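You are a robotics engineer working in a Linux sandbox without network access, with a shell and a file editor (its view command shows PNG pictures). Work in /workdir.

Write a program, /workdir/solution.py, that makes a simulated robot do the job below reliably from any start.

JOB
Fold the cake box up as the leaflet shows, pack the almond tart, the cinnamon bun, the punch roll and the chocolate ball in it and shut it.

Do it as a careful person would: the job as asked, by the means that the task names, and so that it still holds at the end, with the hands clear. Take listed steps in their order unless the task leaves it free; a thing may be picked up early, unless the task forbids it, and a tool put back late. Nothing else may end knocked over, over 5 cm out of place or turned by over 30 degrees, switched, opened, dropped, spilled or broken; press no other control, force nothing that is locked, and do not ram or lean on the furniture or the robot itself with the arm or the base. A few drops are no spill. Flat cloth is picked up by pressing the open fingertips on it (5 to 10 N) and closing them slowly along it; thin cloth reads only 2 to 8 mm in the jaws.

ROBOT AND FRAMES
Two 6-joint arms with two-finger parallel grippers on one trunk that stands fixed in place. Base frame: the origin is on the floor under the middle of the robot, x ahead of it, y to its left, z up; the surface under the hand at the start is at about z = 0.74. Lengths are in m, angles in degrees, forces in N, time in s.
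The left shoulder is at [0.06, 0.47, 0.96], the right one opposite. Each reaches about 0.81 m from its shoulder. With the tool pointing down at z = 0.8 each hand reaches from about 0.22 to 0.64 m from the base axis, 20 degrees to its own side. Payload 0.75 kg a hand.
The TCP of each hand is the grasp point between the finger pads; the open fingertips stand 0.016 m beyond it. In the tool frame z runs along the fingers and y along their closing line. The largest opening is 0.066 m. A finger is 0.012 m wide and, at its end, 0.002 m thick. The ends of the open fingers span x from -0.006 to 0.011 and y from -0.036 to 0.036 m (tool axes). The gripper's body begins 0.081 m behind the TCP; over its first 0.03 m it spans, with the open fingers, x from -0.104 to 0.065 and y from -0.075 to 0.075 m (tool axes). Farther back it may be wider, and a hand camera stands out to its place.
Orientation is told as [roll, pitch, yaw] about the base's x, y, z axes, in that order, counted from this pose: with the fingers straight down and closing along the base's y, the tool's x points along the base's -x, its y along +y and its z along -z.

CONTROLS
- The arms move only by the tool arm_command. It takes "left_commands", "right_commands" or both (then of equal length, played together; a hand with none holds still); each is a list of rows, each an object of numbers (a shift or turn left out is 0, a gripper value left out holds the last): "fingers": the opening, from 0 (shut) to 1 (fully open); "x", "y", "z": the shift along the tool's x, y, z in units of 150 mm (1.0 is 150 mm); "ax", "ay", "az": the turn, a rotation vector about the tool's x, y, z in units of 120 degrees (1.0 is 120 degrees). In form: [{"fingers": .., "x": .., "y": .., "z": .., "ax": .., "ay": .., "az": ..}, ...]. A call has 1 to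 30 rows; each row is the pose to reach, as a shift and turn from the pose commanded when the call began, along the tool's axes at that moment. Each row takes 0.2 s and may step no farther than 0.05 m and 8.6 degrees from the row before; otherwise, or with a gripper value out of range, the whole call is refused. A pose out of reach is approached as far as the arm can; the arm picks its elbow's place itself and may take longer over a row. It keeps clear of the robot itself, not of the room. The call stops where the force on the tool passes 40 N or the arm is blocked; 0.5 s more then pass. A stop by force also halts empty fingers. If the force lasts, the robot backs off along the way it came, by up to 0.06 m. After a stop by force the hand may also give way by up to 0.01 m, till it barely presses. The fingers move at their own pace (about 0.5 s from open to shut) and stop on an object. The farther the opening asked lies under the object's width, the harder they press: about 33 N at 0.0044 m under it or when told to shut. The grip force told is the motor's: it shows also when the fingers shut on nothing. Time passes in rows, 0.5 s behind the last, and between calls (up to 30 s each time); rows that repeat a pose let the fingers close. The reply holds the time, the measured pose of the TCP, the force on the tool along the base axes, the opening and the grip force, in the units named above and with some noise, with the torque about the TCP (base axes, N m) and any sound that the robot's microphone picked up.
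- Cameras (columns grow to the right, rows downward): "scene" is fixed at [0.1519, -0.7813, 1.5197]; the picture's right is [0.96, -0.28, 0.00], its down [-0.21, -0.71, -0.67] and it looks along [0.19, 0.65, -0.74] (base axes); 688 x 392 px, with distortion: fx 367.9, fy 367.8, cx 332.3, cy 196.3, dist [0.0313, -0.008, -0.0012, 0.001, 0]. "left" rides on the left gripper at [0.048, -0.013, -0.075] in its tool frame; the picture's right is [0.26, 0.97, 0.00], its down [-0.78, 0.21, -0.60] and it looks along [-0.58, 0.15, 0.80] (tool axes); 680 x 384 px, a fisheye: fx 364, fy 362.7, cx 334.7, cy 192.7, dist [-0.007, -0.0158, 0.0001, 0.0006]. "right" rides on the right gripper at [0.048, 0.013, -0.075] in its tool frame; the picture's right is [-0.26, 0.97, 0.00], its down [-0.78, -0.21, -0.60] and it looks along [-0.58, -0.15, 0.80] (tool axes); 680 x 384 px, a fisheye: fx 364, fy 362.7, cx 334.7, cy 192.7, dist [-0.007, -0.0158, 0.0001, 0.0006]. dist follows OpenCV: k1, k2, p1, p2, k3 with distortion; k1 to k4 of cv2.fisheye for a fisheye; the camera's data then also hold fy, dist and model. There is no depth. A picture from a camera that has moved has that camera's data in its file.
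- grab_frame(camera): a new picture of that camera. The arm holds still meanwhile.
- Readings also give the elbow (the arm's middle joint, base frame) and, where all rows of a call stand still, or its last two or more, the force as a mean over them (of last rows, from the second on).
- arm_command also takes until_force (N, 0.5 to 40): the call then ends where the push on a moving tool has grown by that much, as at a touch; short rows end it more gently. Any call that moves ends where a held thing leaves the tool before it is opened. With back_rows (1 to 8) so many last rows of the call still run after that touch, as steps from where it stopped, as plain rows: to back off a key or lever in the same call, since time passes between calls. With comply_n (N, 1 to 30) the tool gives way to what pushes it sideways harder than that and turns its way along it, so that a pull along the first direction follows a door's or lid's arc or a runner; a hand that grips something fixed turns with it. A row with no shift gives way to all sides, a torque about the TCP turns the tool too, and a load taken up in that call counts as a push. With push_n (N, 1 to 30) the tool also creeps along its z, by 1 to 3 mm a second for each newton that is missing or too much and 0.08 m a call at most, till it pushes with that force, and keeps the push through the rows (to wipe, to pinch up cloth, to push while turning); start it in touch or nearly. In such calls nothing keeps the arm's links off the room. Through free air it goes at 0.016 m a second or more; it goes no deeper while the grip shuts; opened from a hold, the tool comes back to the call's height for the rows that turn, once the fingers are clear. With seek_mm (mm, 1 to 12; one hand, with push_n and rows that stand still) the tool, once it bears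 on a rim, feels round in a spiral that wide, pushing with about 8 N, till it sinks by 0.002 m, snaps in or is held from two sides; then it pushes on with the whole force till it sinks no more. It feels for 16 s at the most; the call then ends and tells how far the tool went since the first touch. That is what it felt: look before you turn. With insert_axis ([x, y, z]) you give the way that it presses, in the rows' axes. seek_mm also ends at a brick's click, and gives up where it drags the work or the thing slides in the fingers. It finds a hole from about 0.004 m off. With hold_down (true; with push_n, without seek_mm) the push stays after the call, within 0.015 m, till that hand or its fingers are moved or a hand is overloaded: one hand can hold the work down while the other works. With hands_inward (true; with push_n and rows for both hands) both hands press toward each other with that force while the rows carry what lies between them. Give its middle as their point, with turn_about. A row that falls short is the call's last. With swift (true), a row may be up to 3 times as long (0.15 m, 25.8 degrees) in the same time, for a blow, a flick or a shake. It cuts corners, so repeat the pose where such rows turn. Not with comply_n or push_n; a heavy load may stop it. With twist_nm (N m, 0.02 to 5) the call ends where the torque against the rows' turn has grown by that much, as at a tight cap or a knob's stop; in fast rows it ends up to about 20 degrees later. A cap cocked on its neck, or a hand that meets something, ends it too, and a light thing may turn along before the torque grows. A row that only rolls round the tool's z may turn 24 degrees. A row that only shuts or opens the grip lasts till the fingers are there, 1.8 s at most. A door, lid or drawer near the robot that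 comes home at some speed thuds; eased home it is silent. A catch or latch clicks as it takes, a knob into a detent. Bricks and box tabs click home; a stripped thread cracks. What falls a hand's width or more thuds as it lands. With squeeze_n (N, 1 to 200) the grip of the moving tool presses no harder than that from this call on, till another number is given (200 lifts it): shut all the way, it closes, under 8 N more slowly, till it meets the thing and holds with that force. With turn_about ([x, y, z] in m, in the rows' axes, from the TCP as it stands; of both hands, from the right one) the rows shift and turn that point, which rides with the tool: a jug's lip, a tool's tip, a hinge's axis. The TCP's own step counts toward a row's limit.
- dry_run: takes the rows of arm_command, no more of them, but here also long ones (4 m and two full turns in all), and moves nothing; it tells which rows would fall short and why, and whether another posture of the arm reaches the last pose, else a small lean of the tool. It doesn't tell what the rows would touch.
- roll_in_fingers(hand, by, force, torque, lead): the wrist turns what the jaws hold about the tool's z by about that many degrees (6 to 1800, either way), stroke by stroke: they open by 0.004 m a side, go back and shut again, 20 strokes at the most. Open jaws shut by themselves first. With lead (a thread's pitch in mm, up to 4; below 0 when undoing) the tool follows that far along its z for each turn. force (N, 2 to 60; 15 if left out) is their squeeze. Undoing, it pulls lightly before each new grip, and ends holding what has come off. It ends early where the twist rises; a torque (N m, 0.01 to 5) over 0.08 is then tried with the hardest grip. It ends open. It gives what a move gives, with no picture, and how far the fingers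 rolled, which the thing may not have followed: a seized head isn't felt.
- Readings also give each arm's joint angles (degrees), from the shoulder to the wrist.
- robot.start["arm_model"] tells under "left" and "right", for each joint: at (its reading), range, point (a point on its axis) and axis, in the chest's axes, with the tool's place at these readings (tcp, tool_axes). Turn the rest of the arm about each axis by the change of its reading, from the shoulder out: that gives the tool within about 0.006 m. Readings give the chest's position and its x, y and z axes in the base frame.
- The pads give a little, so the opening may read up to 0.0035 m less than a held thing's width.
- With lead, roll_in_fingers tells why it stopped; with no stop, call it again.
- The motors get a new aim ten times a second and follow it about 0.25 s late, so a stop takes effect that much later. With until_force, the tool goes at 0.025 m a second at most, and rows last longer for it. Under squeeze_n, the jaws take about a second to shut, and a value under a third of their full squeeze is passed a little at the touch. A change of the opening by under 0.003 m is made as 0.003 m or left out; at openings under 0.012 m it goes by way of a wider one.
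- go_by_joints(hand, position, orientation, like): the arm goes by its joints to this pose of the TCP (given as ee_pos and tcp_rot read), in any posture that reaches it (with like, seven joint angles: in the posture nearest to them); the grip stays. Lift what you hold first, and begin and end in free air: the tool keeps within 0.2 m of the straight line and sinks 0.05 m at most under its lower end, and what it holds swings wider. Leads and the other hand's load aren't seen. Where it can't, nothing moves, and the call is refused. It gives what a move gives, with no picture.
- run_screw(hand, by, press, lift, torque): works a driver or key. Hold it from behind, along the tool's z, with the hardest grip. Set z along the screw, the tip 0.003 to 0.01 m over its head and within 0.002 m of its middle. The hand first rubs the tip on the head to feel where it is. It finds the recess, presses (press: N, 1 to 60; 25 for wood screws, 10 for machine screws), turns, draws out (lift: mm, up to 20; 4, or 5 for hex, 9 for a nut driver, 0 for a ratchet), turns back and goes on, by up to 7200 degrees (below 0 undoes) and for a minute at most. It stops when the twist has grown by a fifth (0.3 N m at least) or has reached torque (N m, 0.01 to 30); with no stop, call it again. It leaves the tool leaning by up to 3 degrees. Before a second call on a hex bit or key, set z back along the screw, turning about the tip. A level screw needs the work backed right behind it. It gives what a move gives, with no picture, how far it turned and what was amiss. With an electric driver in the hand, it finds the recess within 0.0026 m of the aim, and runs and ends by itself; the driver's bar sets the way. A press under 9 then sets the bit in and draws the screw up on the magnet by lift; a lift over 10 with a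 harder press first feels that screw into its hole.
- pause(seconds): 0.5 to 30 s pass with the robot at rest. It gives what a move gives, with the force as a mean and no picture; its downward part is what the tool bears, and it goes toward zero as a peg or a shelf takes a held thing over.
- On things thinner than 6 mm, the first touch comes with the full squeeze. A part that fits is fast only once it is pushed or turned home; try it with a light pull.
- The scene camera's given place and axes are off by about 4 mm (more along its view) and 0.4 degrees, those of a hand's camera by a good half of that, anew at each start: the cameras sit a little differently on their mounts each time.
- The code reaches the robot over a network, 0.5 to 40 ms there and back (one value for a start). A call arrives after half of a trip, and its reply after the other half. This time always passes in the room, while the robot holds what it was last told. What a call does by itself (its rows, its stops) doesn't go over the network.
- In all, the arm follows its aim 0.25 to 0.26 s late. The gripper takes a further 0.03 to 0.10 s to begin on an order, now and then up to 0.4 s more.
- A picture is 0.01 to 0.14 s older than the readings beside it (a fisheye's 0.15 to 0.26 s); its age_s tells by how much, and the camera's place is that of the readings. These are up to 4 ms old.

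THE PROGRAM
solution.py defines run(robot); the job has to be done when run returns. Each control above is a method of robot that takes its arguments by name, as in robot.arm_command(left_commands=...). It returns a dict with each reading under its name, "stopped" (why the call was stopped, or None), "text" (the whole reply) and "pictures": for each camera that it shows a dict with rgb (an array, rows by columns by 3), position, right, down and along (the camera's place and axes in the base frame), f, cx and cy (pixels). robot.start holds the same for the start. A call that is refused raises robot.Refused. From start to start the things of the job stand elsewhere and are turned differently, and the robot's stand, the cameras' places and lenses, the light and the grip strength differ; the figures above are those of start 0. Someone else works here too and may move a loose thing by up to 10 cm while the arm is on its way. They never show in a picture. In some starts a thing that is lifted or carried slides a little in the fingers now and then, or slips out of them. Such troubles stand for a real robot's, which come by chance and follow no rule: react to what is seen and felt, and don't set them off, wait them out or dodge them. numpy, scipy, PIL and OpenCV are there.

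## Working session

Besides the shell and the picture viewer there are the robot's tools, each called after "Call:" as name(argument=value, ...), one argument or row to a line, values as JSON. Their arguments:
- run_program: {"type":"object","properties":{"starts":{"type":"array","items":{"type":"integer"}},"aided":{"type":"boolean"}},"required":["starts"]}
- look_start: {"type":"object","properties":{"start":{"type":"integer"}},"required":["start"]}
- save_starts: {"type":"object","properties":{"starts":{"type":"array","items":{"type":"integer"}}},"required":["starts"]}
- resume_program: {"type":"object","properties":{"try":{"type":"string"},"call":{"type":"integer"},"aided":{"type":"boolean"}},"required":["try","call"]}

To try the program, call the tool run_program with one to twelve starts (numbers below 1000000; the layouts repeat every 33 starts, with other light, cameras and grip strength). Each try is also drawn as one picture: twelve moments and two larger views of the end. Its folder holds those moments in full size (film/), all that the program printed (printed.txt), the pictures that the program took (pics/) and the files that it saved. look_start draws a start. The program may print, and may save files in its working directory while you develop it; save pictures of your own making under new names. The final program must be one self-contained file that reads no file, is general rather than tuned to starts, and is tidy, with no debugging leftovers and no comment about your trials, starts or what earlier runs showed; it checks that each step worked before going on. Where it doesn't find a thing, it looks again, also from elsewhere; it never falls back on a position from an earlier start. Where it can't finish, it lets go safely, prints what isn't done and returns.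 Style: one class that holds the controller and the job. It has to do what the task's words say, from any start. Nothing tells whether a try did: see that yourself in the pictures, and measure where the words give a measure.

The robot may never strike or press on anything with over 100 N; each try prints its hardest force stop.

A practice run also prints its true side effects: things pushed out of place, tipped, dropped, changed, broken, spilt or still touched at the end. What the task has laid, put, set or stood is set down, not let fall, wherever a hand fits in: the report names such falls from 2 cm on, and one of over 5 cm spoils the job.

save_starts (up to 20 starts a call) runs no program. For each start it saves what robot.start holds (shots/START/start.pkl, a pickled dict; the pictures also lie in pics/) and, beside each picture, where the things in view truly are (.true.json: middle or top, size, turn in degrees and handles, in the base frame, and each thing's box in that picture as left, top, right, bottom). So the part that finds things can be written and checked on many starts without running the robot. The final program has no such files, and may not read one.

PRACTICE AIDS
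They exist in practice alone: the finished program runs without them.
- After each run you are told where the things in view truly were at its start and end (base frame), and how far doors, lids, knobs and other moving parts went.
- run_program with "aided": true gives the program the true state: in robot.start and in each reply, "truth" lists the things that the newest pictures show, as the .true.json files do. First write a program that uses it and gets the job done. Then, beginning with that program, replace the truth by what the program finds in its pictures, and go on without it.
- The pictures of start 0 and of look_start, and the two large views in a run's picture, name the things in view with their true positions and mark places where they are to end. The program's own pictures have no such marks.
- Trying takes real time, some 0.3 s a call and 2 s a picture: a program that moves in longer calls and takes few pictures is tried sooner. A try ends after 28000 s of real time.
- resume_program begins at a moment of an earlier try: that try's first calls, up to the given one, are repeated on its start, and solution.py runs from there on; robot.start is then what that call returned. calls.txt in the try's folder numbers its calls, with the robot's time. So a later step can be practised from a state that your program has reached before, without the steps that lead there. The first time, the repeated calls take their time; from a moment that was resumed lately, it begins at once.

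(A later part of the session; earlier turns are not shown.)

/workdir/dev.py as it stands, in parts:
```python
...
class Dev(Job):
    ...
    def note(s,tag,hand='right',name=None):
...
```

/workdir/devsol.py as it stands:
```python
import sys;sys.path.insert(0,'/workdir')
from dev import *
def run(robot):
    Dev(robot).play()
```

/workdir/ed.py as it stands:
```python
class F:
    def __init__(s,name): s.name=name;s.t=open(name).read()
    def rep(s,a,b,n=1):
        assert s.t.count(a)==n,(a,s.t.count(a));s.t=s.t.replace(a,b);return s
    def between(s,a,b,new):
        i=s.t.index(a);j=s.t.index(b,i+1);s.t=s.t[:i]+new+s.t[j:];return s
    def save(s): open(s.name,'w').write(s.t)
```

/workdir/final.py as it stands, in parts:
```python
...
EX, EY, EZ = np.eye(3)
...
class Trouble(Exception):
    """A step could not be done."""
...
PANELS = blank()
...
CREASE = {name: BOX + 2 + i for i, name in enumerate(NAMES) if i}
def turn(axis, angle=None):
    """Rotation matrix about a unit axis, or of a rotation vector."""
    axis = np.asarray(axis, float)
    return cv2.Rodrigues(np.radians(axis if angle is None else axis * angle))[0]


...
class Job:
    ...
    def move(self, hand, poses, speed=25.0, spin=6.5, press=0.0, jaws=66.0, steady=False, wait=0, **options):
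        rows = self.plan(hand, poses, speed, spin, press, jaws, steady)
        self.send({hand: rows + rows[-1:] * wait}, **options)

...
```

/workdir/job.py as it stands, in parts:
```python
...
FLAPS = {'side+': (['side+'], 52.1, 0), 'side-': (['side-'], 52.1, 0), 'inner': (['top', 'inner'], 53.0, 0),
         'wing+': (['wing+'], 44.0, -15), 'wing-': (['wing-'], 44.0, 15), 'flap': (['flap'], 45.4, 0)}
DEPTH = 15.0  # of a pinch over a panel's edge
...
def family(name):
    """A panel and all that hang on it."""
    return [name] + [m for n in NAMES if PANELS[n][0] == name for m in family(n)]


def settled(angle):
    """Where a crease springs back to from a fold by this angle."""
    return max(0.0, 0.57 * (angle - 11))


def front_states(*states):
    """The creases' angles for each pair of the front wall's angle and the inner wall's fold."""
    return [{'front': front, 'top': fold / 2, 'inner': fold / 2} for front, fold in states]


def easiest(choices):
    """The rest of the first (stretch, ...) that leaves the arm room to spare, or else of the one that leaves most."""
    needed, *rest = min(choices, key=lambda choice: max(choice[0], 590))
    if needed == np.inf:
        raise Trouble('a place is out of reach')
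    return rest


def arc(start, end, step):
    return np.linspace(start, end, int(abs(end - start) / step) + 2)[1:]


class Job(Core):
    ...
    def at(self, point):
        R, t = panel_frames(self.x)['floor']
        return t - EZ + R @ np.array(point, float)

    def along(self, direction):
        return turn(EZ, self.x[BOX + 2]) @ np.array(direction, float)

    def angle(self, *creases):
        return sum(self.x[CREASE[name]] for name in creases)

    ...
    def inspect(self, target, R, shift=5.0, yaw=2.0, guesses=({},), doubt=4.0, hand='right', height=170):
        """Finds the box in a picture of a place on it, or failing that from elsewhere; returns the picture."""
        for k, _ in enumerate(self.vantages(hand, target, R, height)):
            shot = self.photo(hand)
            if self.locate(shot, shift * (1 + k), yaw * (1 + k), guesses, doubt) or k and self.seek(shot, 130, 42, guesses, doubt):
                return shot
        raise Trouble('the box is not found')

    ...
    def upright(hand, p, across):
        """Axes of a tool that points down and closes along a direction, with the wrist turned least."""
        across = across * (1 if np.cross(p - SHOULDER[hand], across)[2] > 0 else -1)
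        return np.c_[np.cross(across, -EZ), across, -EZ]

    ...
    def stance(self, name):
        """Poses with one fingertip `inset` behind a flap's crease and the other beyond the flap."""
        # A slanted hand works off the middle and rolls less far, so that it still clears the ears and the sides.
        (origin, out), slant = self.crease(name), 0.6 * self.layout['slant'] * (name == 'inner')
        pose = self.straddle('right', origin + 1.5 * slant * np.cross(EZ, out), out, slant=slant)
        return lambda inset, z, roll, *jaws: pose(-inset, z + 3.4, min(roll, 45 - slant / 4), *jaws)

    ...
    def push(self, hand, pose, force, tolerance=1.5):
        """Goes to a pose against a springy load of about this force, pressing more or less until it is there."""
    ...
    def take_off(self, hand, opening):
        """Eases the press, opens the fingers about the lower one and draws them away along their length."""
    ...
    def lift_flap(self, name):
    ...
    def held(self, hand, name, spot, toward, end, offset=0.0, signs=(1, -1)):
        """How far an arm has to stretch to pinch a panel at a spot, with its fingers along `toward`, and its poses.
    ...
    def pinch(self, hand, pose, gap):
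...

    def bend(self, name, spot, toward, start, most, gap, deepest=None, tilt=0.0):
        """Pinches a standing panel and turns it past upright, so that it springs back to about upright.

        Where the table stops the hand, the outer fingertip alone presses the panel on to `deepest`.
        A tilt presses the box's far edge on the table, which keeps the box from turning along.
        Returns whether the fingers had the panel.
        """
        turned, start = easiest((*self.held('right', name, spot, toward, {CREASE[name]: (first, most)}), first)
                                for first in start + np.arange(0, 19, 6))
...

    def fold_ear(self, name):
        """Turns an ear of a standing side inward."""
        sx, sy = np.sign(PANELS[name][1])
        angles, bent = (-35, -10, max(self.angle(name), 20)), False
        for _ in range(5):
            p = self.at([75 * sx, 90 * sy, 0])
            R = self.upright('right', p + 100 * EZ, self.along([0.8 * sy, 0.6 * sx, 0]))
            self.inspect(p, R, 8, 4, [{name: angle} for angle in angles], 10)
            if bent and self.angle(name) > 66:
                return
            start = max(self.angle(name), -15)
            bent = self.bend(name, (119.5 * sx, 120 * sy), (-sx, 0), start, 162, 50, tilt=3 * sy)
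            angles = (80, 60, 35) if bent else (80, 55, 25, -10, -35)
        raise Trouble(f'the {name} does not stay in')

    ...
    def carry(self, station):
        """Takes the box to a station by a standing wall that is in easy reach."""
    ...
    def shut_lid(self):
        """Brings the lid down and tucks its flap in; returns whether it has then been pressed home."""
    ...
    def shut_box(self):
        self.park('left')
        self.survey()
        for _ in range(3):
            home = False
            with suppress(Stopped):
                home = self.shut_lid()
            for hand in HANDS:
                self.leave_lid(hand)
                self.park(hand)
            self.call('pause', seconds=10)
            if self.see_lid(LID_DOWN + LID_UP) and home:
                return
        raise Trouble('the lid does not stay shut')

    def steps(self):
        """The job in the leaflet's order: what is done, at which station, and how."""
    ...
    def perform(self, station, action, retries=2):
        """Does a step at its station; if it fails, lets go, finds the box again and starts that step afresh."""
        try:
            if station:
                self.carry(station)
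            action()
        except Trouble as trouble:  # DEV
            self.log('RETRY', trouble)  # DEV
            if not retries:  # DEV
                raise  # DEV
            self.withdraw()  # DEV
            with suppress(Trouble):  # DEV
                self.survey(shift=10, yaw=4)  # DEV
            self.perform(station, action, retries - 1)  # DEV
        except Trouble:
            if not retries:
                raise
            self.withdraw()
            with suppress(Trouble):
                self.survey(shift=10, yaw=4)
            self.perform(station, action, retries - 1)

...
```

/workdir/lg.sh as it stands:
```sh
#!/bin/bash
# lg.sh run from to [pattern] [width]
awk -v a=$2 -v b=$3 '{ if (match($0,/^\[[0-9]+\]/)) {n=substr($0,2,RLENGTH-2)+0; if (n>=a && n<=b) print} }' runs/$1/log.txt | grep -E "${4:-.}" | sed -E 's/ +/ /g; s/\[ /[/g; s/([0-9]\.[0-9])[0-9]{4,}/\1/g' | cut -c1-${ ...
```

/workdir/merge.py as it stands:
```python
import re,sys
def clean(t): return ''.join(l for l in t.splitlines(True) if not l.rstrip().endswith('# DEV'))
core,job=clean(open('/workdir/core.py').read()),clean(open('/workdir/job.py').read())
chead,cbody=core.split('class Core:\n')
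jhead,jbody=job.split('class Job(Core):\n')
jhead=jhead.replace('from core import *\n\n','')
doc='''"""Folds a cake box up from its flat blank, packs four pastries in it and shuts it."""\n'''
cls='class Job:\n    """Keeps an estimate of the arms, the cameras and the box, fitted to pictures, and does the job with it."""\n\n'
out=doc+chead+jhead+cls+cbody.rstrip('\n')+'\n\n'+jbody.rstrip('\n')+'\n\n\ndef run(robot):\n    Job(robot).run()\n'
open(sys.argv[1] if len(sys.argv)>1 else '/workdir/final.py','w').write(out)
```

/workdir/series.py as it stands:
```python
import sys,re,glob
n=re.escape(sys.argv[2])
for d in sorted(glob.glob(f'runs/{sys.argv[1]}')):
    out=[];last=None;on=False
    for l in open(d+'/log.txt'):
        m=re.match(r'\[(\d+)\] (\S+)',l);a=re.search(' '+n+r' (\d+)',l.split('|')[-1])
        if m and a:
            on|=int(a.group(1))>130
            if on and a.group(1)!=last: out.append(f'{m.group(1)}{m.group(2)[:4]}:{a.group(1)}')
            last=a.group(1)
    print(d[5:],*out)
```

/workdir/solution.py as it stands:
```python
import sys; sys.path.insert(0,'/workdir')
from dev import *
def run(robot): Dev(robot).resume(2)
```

```bash
cd /workdir && for n in 'wing+' 'wing-'; do python3 series.py '097_*' $n; done; ./lg.sh 097_start48 600 900 'bent|loose|slack|lagged|flat|again|STOP' 400 | sed -E 's/(front|top|inner|side.|ear.|heel.|flap) -?[0-9]+ ?//g' | cut -c1-170 | head -20
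```

```text
097_start48 718bent:140 719loos:154 721lagg:150 722flat:172 724agai:134 837pinc:92 839loos:88 840slac:87
097_start48 838bent:141 839loos:152 840slac:153 841lagg:147 842flat:172 844agai:133
[718] bent: tips [60.9 234.3 21.3] [60.3 234.3 20.7] op 0.9 g 23.0 F [4. -0. 8.] | box [404.6 -128.6 180.3] 0 wing+ 140
[719] loose: tips [58. 234.3 14.9] [54.7 234.3 11.4] op 4.8 g 5.2 F [-7. -2. 3.] | box [404.6 -128.6 180.3] 0 wing+ 154
[720] slack: tips [62.1 235.6 13.8] [51.9 235.6 7.1] op 12.2 g 0.7 F [-5. -2. -2.] | box [404.7 -129.3 180.1] 0 wing+ 154
[721] lagged: tips [65.8 236. 13.5] [35.4 236.2 10.5] op 30.6 g 0.1 F [-4. -1. -2.] | box [404.7 -128.9 180.4] 0 wing+ 150
[722] flat 12: tips [63.2 235.8 5.6] [28.9 236.2 5.1] op 34.3 g 1.1 F [-3. 1. 7.] | box [404.7 -128.9 180.4] 0 wing+ 172
[724] again: tips [78.9 233.6 19.4] [77.8 233.6 18.2] op 1.6 g 8.5 F [-7. -0. -5.] | box [413.4 -128.5 181.8] 3 wing+ 134
[838] bent: tips [-53.5 236.3 19. ] [-54. 236.3 19.7] op 0.9 g 23.3 F [-0. 3. 4.] | box [394.1 -51.5 155.5] 0 wing+ 92 wing- 141
[839] loose: tips [-47.7 236.5 12.1] [-50.5 236.4 15.1] op 4.1 g 5.5 F [-3. -3. 3.] | box [394. -51.3 155.5] 0 wing+ 88 wing- 152
[840] slack: tips [-41.8 237.3 7.2] [-52.6 237.1 14.2] op 12.9 g 0.8 F [-0. 1. -2.] | box [393. -51.4 155.3] 0 wing+ 87 wing- 153
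[841] lagged: tips [-27.4 238.2 11.6] [-57.7 236.9 14.4] op 30.4 g 0.8 F [2. 3. 4.] | box [393.1 -49.7 154.3] 0 wing+ 87 wing- 147
[842] flat 12: tips [-21.3 238.1 5.3] [-56. 236.6 5.5] op 34.7 g 0.7 F [2. 4. 7.] | box [393.1 -49.5 154.2] 0 wing+ 87 wing- 172
[844] again: tips [-67.4 236.9 17.5] [-68.6 236.8 18.9] op 1.8 g 3.1 F [1. -4. -6.] | box [384.5 -46.6 154.2] 3 wing+ 87 wing- 133
```

```bash
cd /workdir && python3 - <<'E'
from ed import F
F('job.py').between('''    def bend(self''','''    def fold_ear''','''    def flatten(self, pose, deepest, force):
        """Turns the hand back while its outer fingertip presses a pinched panel on to `deepest`, and pinches it again."""
        # The jaws keep a light hold until the panel lies too flat to slip away under the fingertip.
        tight = *pose(151, lag=21, gap=6.5)[:2], 0
        slack = [pose(151, lag=30, gap=12), pose(151, lag=42, gap=17), pose(154, lag=58, gap=30)]
        self.move('right', [tight], spin=5, press=force + 3, wait=1, squeeze_n=5)
        self.note('loose')  # DEV
        self.move('right', slack, speed=6, spin=5, press=force, jaws=4)
        self.note('lagged')  # DEV
        self.push('right', pose(deepest, lag=deepest - np.interp(deepest, (160, 170), (97, 90)), gap=34), 12)
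        self.note(f'flat {self.press["right"]:.0f}')  # DEV
        self.move('right', [*slack[::-1], tight], speed=6, spin=5, press=force, jaws=4, wait=1)
        self.move('right', [pose(132)], press=3, wait=1, squeeze_n=200)
        self.note('again')  # DEV

    def bend(self, name, spot, toward, angles, gap, deeper=None, tilt=0.0):
        """Pinches a standing panel, turns it far past upright and lets it go, at these three angles.

        A tilt presses the box's far edge on the table, which keeps the box from turning along.
        Returns whether the fingers had the panel.
        """
        start, most, rest = angles
        turned, start = easiest((*self.held('right', name, spot, toward, {CREASE[name]: (first, most)}), first)
                                for first in start + np.arange(0, 19, 6))
        corner, tilted, press, done = self.at([*PANELS[name][1], 0]), turn(self.along(EX), tilt), 0 if tilt else 3, False

        def pose(angle, **options):
            p, R, opening = turned((angle - start) / (most - start), **options)
            return corner + tilted @ (p - corner) + 0.5 * abs(tilt) * EZ, tilted @ R, opening
        with suppress(Stopped):
            self.pinch('right', turned, gap)
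            self.move('right', [pose(angle) for angle in [start, *arc(start, most, 6.2)]], spin=7, press=press)
            self.note('bent')  # DEV
            if deeper:
                self.flatten(pose, *deeper)
            self.move('right', [*map(pose, arc(most - 3, rest, 6.2)), turned((rest - start) / (most - start))], spin=7, press=press)
            done = True
        self.take_off('right', 24)
        return done

    def fold_wall(self, name):
        """Folds a side or a wing up from flat, and so far over that it springs back to about upright."""
        deepest, force, rest, least = (173, 8, 100, 87.5) if name.startswith('wing') else (163, 12, 87, 81)
        _, point, axis, _ = PANELS[name]
        out = np.array([-axis[1], axis[0]])
        spot = point + FLAPS[name][2] * np.array(axis) + (FLAPS[name][1] - DEPTH) * out
        self.lift_flap(name)
        for attempt in range(6):
            self.bend(name, spot, -out, (max(self.angle(name), 77), 135, rest), 44, (min(deepest + 2 * attempt, 174), force))
            guesses = [{name: angle, **dict.fromkeys(family(name)[1:], ears)} for angle, ears in ((86, -25), (81, -8), (70, 0))]
            self.inspect(*self.stance(name)(45, 0, 0, 0)[:2], guesses=guesses, doubt=8)
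            if self.angle(name) > least - attempt / 2:
                return
        raise Trouble(f'the {name} does not stay up')

''').rep("(-sx, 0), start, 162, 50, tilt","(-sx, 0), (start, 162, 86), 50, tilt").between('def settled','def front_states','').save()
E
grep -n "settled" job.py; cp devsol.py solution.py; python3 merge.py && python3 -c "import final" && wc final.py; du -sh runs; df -h . | tail -1
```

```text
 1738 12109 93230 final.py
7.4G	runs
/dev/vda        252G  8.9G   73G  11% /
```

```bash
cd /workdir && python3 - <<'E'
from ed import F
F('job.py').rep('''            with suppress(Stopped):
                home = self.shut_lid()''','''            with suppress(Trouble):
                home = self.shut_lid()''').rep('''and home:
                return
''','''and home:
                return
            if self.angle('back', 'lid') < 70:
                self.carry('packing')
''').save()
E
rm -f runs/0[0-8]*/shot_*.pkl; python3 merge.py solution.py
```

```text
(no output)
```

Call:
run_program(
  starts=[99,115],
)

```text
start 99: the program ran to its end; ended at 1505 s after 1117 calls; force stops 0; side effects: none; picture: runs/098_start99/film.png
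truly, at the start (base frame, m): cake box middle [0.326, -0.18, 0.741], turned 170.0 degrees; almond tart middle [0.408, 0.156, 0.752], turned -26.0 degrees; cake box inside top [0.326, -0.181, 0.742], turned 170.0 degrees; cinnamon bun middle [0.459, 0.294, 0.753], turned -19.0 degrees; punch roll middle [0.585, 0.226, 0.752], turned 94.0 degrees; chocolate ball middle [0.262, 0.103, 0.756], turned -24.0 degrees; cake box front wall middle [0.346, -0.068, 0.741], turned to -0.0 degrees (shut 90.0, open 0.0); cake box wall top middle [0.351, -0.04, 0.741], turned to -0.0 degrees (shut 90.0, open 0.0); cake box inner wall middle [0.355, -0.013, 0.741], turned to -0.0 degrees (shut 90.0, open 0.0); cake box right front ear middle [0.238, -0.049, 0.741], turned to -0.0 degrees (shut 90.0, open 0.0); cake box left front ear middle [0.454, -0.086, 0.741], turned to -0.0 degrees (shut 90.0, open 0.0); cake box right side middle [0.218, -0.161, 0.741], turned to -0.0 degrees (shut 90.0, open 0.0); cake box left side middle [0.434, -0.199, 0.741], turned to -0.0 degrees (shut 90.0, open 0.0); cake box back wall middle [0.307, -0.291, 0.741], turned to -0.0 degrees (shut 90.0, open 0.0); cake box right back ear middle [0.199, -0.272, 0.741], turned to 0.0 degrees (shut 90.0, open 0.0); cake box left back ear middle [0.415, -0.31, 0.741], turned to 0.0 degrees (shut 90.0, open 0.0)
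truly, at the end (base frame, m): cake box inside top [0.354, 0.017, 0.742], turned -179.0 degrees; cake box wall top middle [0.352, 0.103, 0.793], turned to 85.5 degrees (shut 90.0, open 0.0); cake box front wall middle [0.352, 0.105, 0.767], turned to 89.5 degrees (shut 90.0, open 0.0); cake box lid flap middle [0.352, 0.097, 0.773], turned to 88.0 degrees (shut 90.0, open 0.0); cake box inner wall middle [0.352, 0.1, 0.768], turned to 93.7 degrees (shut 90.0, open 0.0); cake box back wall middle [0.355, -0.07, 0.767], turned to 87.7 degrees (shut 90.0, open 0.0)
truly, parts that move: cake box front wall turns from 90 (shut) to 0 (open) degrees: -0 at the start, -0.2 to 90.6 on the way, 89.5 at the end; cake box wall top turns from 90 (shut) to 0 (open) degrees: -0 at the start, -0 to 90.4 on the way, 85.5 at the end; cake box inner wall turns from 90 (shut) to 0 (open) degrees: -0 at the start, -0.1 to 128.6 on the way, 93.7 at the end; cake box right front ear turns from 90 (shut) to 0 (open) degrees: -0 at the start, -22.9 to 161.7 on the way, 89.6 at the end; cake box left front ear turns from 90 (shut) to 0 (open) degrees: -0 at the start, -31.2 to 159.5 on the way, 89.6 at the end; cake box right side turns from 90 (shut) to 0 (open) degrees: -0 at the start, -0 to 151.7 on the way, 90.7 at the end; cake box left side turns from 90 (shut) to 0 (open) degrees: -0 at the start, -0 to 155 on the way, 90.3 at the end; cake box back wall turns from 90 (shut) to 0 (open) degrees: -0 at the start, -2.5 to 90.5 on the way, 87.7 at the end

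start 115: the program ran to its end; ended at 1514 s after 1109 calls; force stops 0; side effects: none; picture: runs/098_start115/film.png
truly, at the start (base frame, m): cake box middle [0.271, -0.208, 0.741], turned -168.0 degrees; almond tart middle [0.534, 0.201, 0.752], turned 99.0 degrees; cake box inside top [0.271, -0.209, 0.742], turned -168.0 degrees; cinnamon bun middle [0.404, 0.253, 0.753], turned -71.0 degrees; punch roll middle [0.33, 0.114, 0.752], turned 8.0 degrees; chocolate ball middle [0.524, 0.034, 0.756], turned 35.0 degrees; cake box front wall middle [0.248, -0.097, 0.741], turned to -0.0 degrees (shut 90.0, open 0.0); cake box wall top middle [0.242, -0.07, 0.741], turned to -0.0 degrees (shut 90.0, open 0.0); cake box inner wall middle [0.237, -0.042, 0.741], turned to -0.0 degrees (shut 90.0, open 0.0); cake box left front ear middle [0.355, -0.075, 0.741], turned to -0.0 degrees (shut 90.0, open 0.0); cake box left side middle [0.378, -0.186, 0.741], turned to -0.0 degrees (shut 90.0, open 0.0); cake box right side middle [0.163, -0.23, 0.741], turned to 0.0 degrees (shut 90.0, open 0.0); cake box back wall middle [0.294, -0.319, 0.741], turned to -0.0 degrees (shut 90.0, open 0.0); cake box left back ear middle [0.4, -0.296, 0.741], turned to 0.0 degrees (shut 90.0, open 0.0); cake box right back ear middle [0.186, -0.34, 0.741], turned to 0.0 degrees (shut 90.0, open 0.0)
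truly, at the end (base frame, m): cake box middle [0.363, 0.006, 0.741], turned 180.0 degrees; cake box inside top [0.363, 0.005, 0.742], turned 180.0 degrees; cake box wall top middle [0.364, 0.091, 0.793], turned to 84.1 degrees (shut 90.0, open 0.0); cake box front wall middle [0.364, 0.093, 0.767], turned to 89.5 degrees (shut 90.0, open 0.0); cake box lid flap middle [0.364, 0.085, 0.773], turned to 88.1 degrees (shut 90.0, open 0.0); cake box inner wall middle [0.364, 0.088, 0.768], turned to 95.0 degrees (shut 90.0, open 0.0); cake box right back ear middle [0.307, -0.079, 0.767], turned to 89.7 degrees (shut 90.0, open 0.0); cake box back wall middle [0.363, -0.082, 0.767], turned to 87.8 degrees (shut 90.0, open 0.0)
truly, parts that move: cake box front wall turns from 90 (shut) to 0 (open) degrees: -0 at the start, -3.3 to 91 on the way, 89.5 at the end; cake box wall top turns from 90 (shut) to 0 (open) degrees: -0 at the start, -6.1 to 88.8 on the way, 84.1 at the end; cake box inner wall turns from 90 (shut) to 0 (open) degrees: -0 at the start, -0 to 127 on the way, 95 at the end; cake box left front ear turns from 90 (shut) to 0 (open) degrees: -0 at the start, -23.1 to 155.7 on the way, 89.6 at the end; cake box left side turns from 90 (shut) to 0 (open) degrees: -0 at the start, -0 to 151.9 on the way, 89.1 at the end; cake box right side turns from 90 (shut) to 0 (open) degrees: 0 at the start, 0 to 154.3 on the way, 89.1 at the end; cake box back wall turns from 90 (shut) to 0 (open) degrees: -0 at the start, -3 to 90.5 on the way, 87.8 at the end; cake box left back ear turns from 90 (shut) to 0 (open) degrees: 0 at the start, -23.5 to 172 on the way, 89.7 at the end
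```

View /workdir/runs/098_start99/film.png

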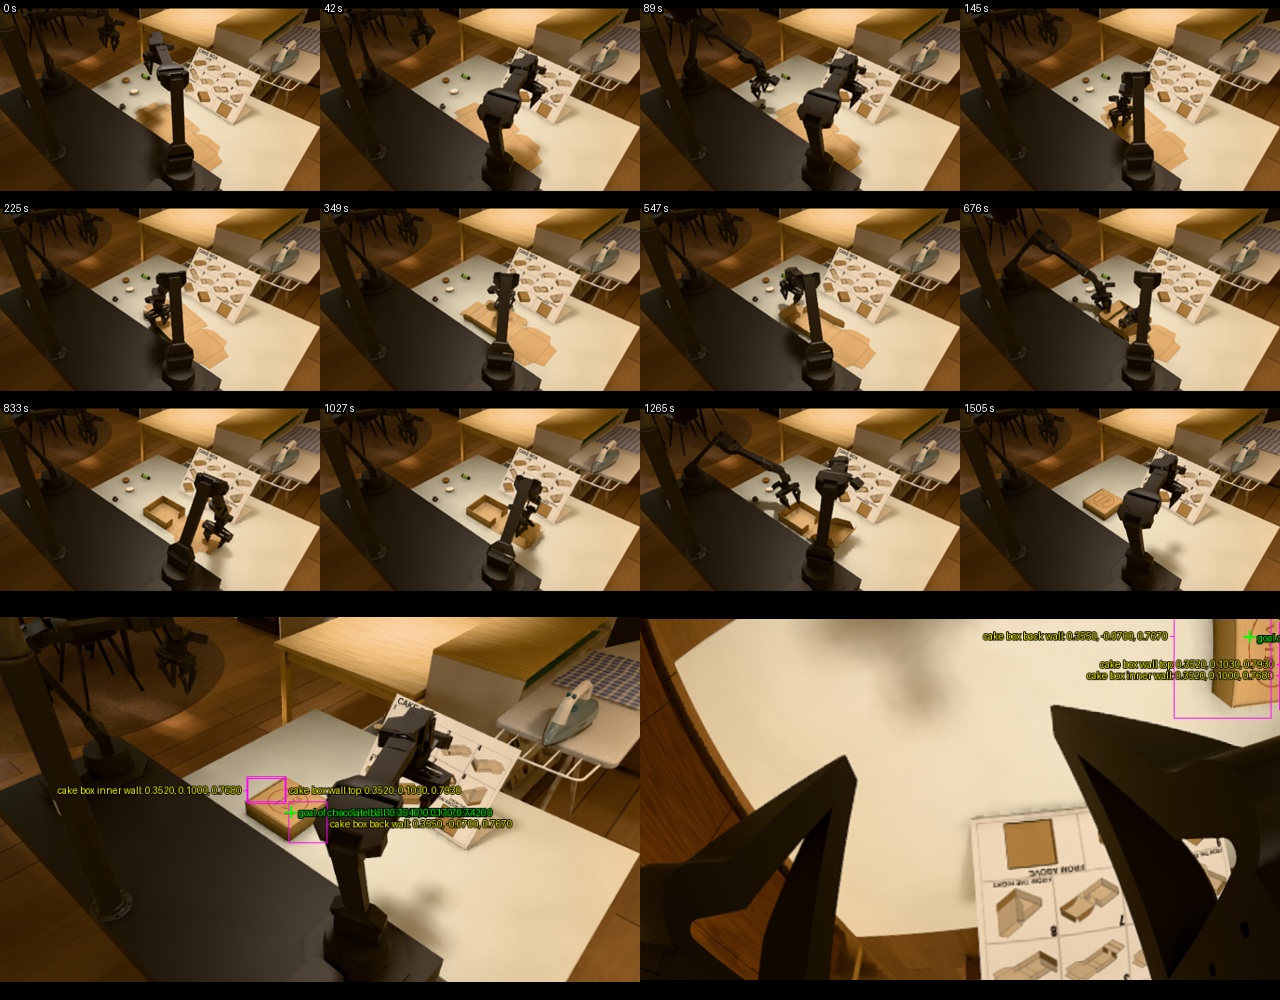

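```bash
cd /workdir; cp solution.py sol_098.py; ls runs/098_start99; cat runs/098_*/printed.txt; cat ends.py; ls runs/098_start99/pics | tail -8
```

```text
calls.txt
film
film.png
pics
printed.txt
solution.py
import sys,glob,cv2,numpy as np
ims=[]
for d in sorted(glob.glob(f'runs/{int(sys.argv[1]):03d}_*'),key=lambda d:int(d.split('start')[1])):
    f=sorted(glob.glob(d+'/pics/*_right.png'),key=lambda f:int(f.split('/')[-1].split('_')[0]))[-1]
    a=cv2.imread(f);b=cv2.imread(sorted(glob.glob(d+'/film/*'))[-1])
    im=np.hstack([cv2.resize(b,(400,228),interpolation=cv2.INTER_AREA),cv2.resize(a,(400,228),interpolation=cv2.INTER_AREA)])
    cv2.putText(im,d.split('_')[1],(5,20),0,.6,(0,255,0),2);ims.append(im)
if len(ims)%2: ims.append(0*ims[0])
cv2.imwrite('ends.jpg',np.vstack([np.hstack(ims[i:i+2]) for i in range(0,len(ims),2)]))
929_right.json
929_right.png
949_right.json
949_right.png
967_right.json
967_right.png
980_right.json
980_right.png
```

```bash
cd /workdir && cp devsol.py solution.py; cp job.py job_v17.py; cp core.py core_v17.py
```

```text
(no output)
```

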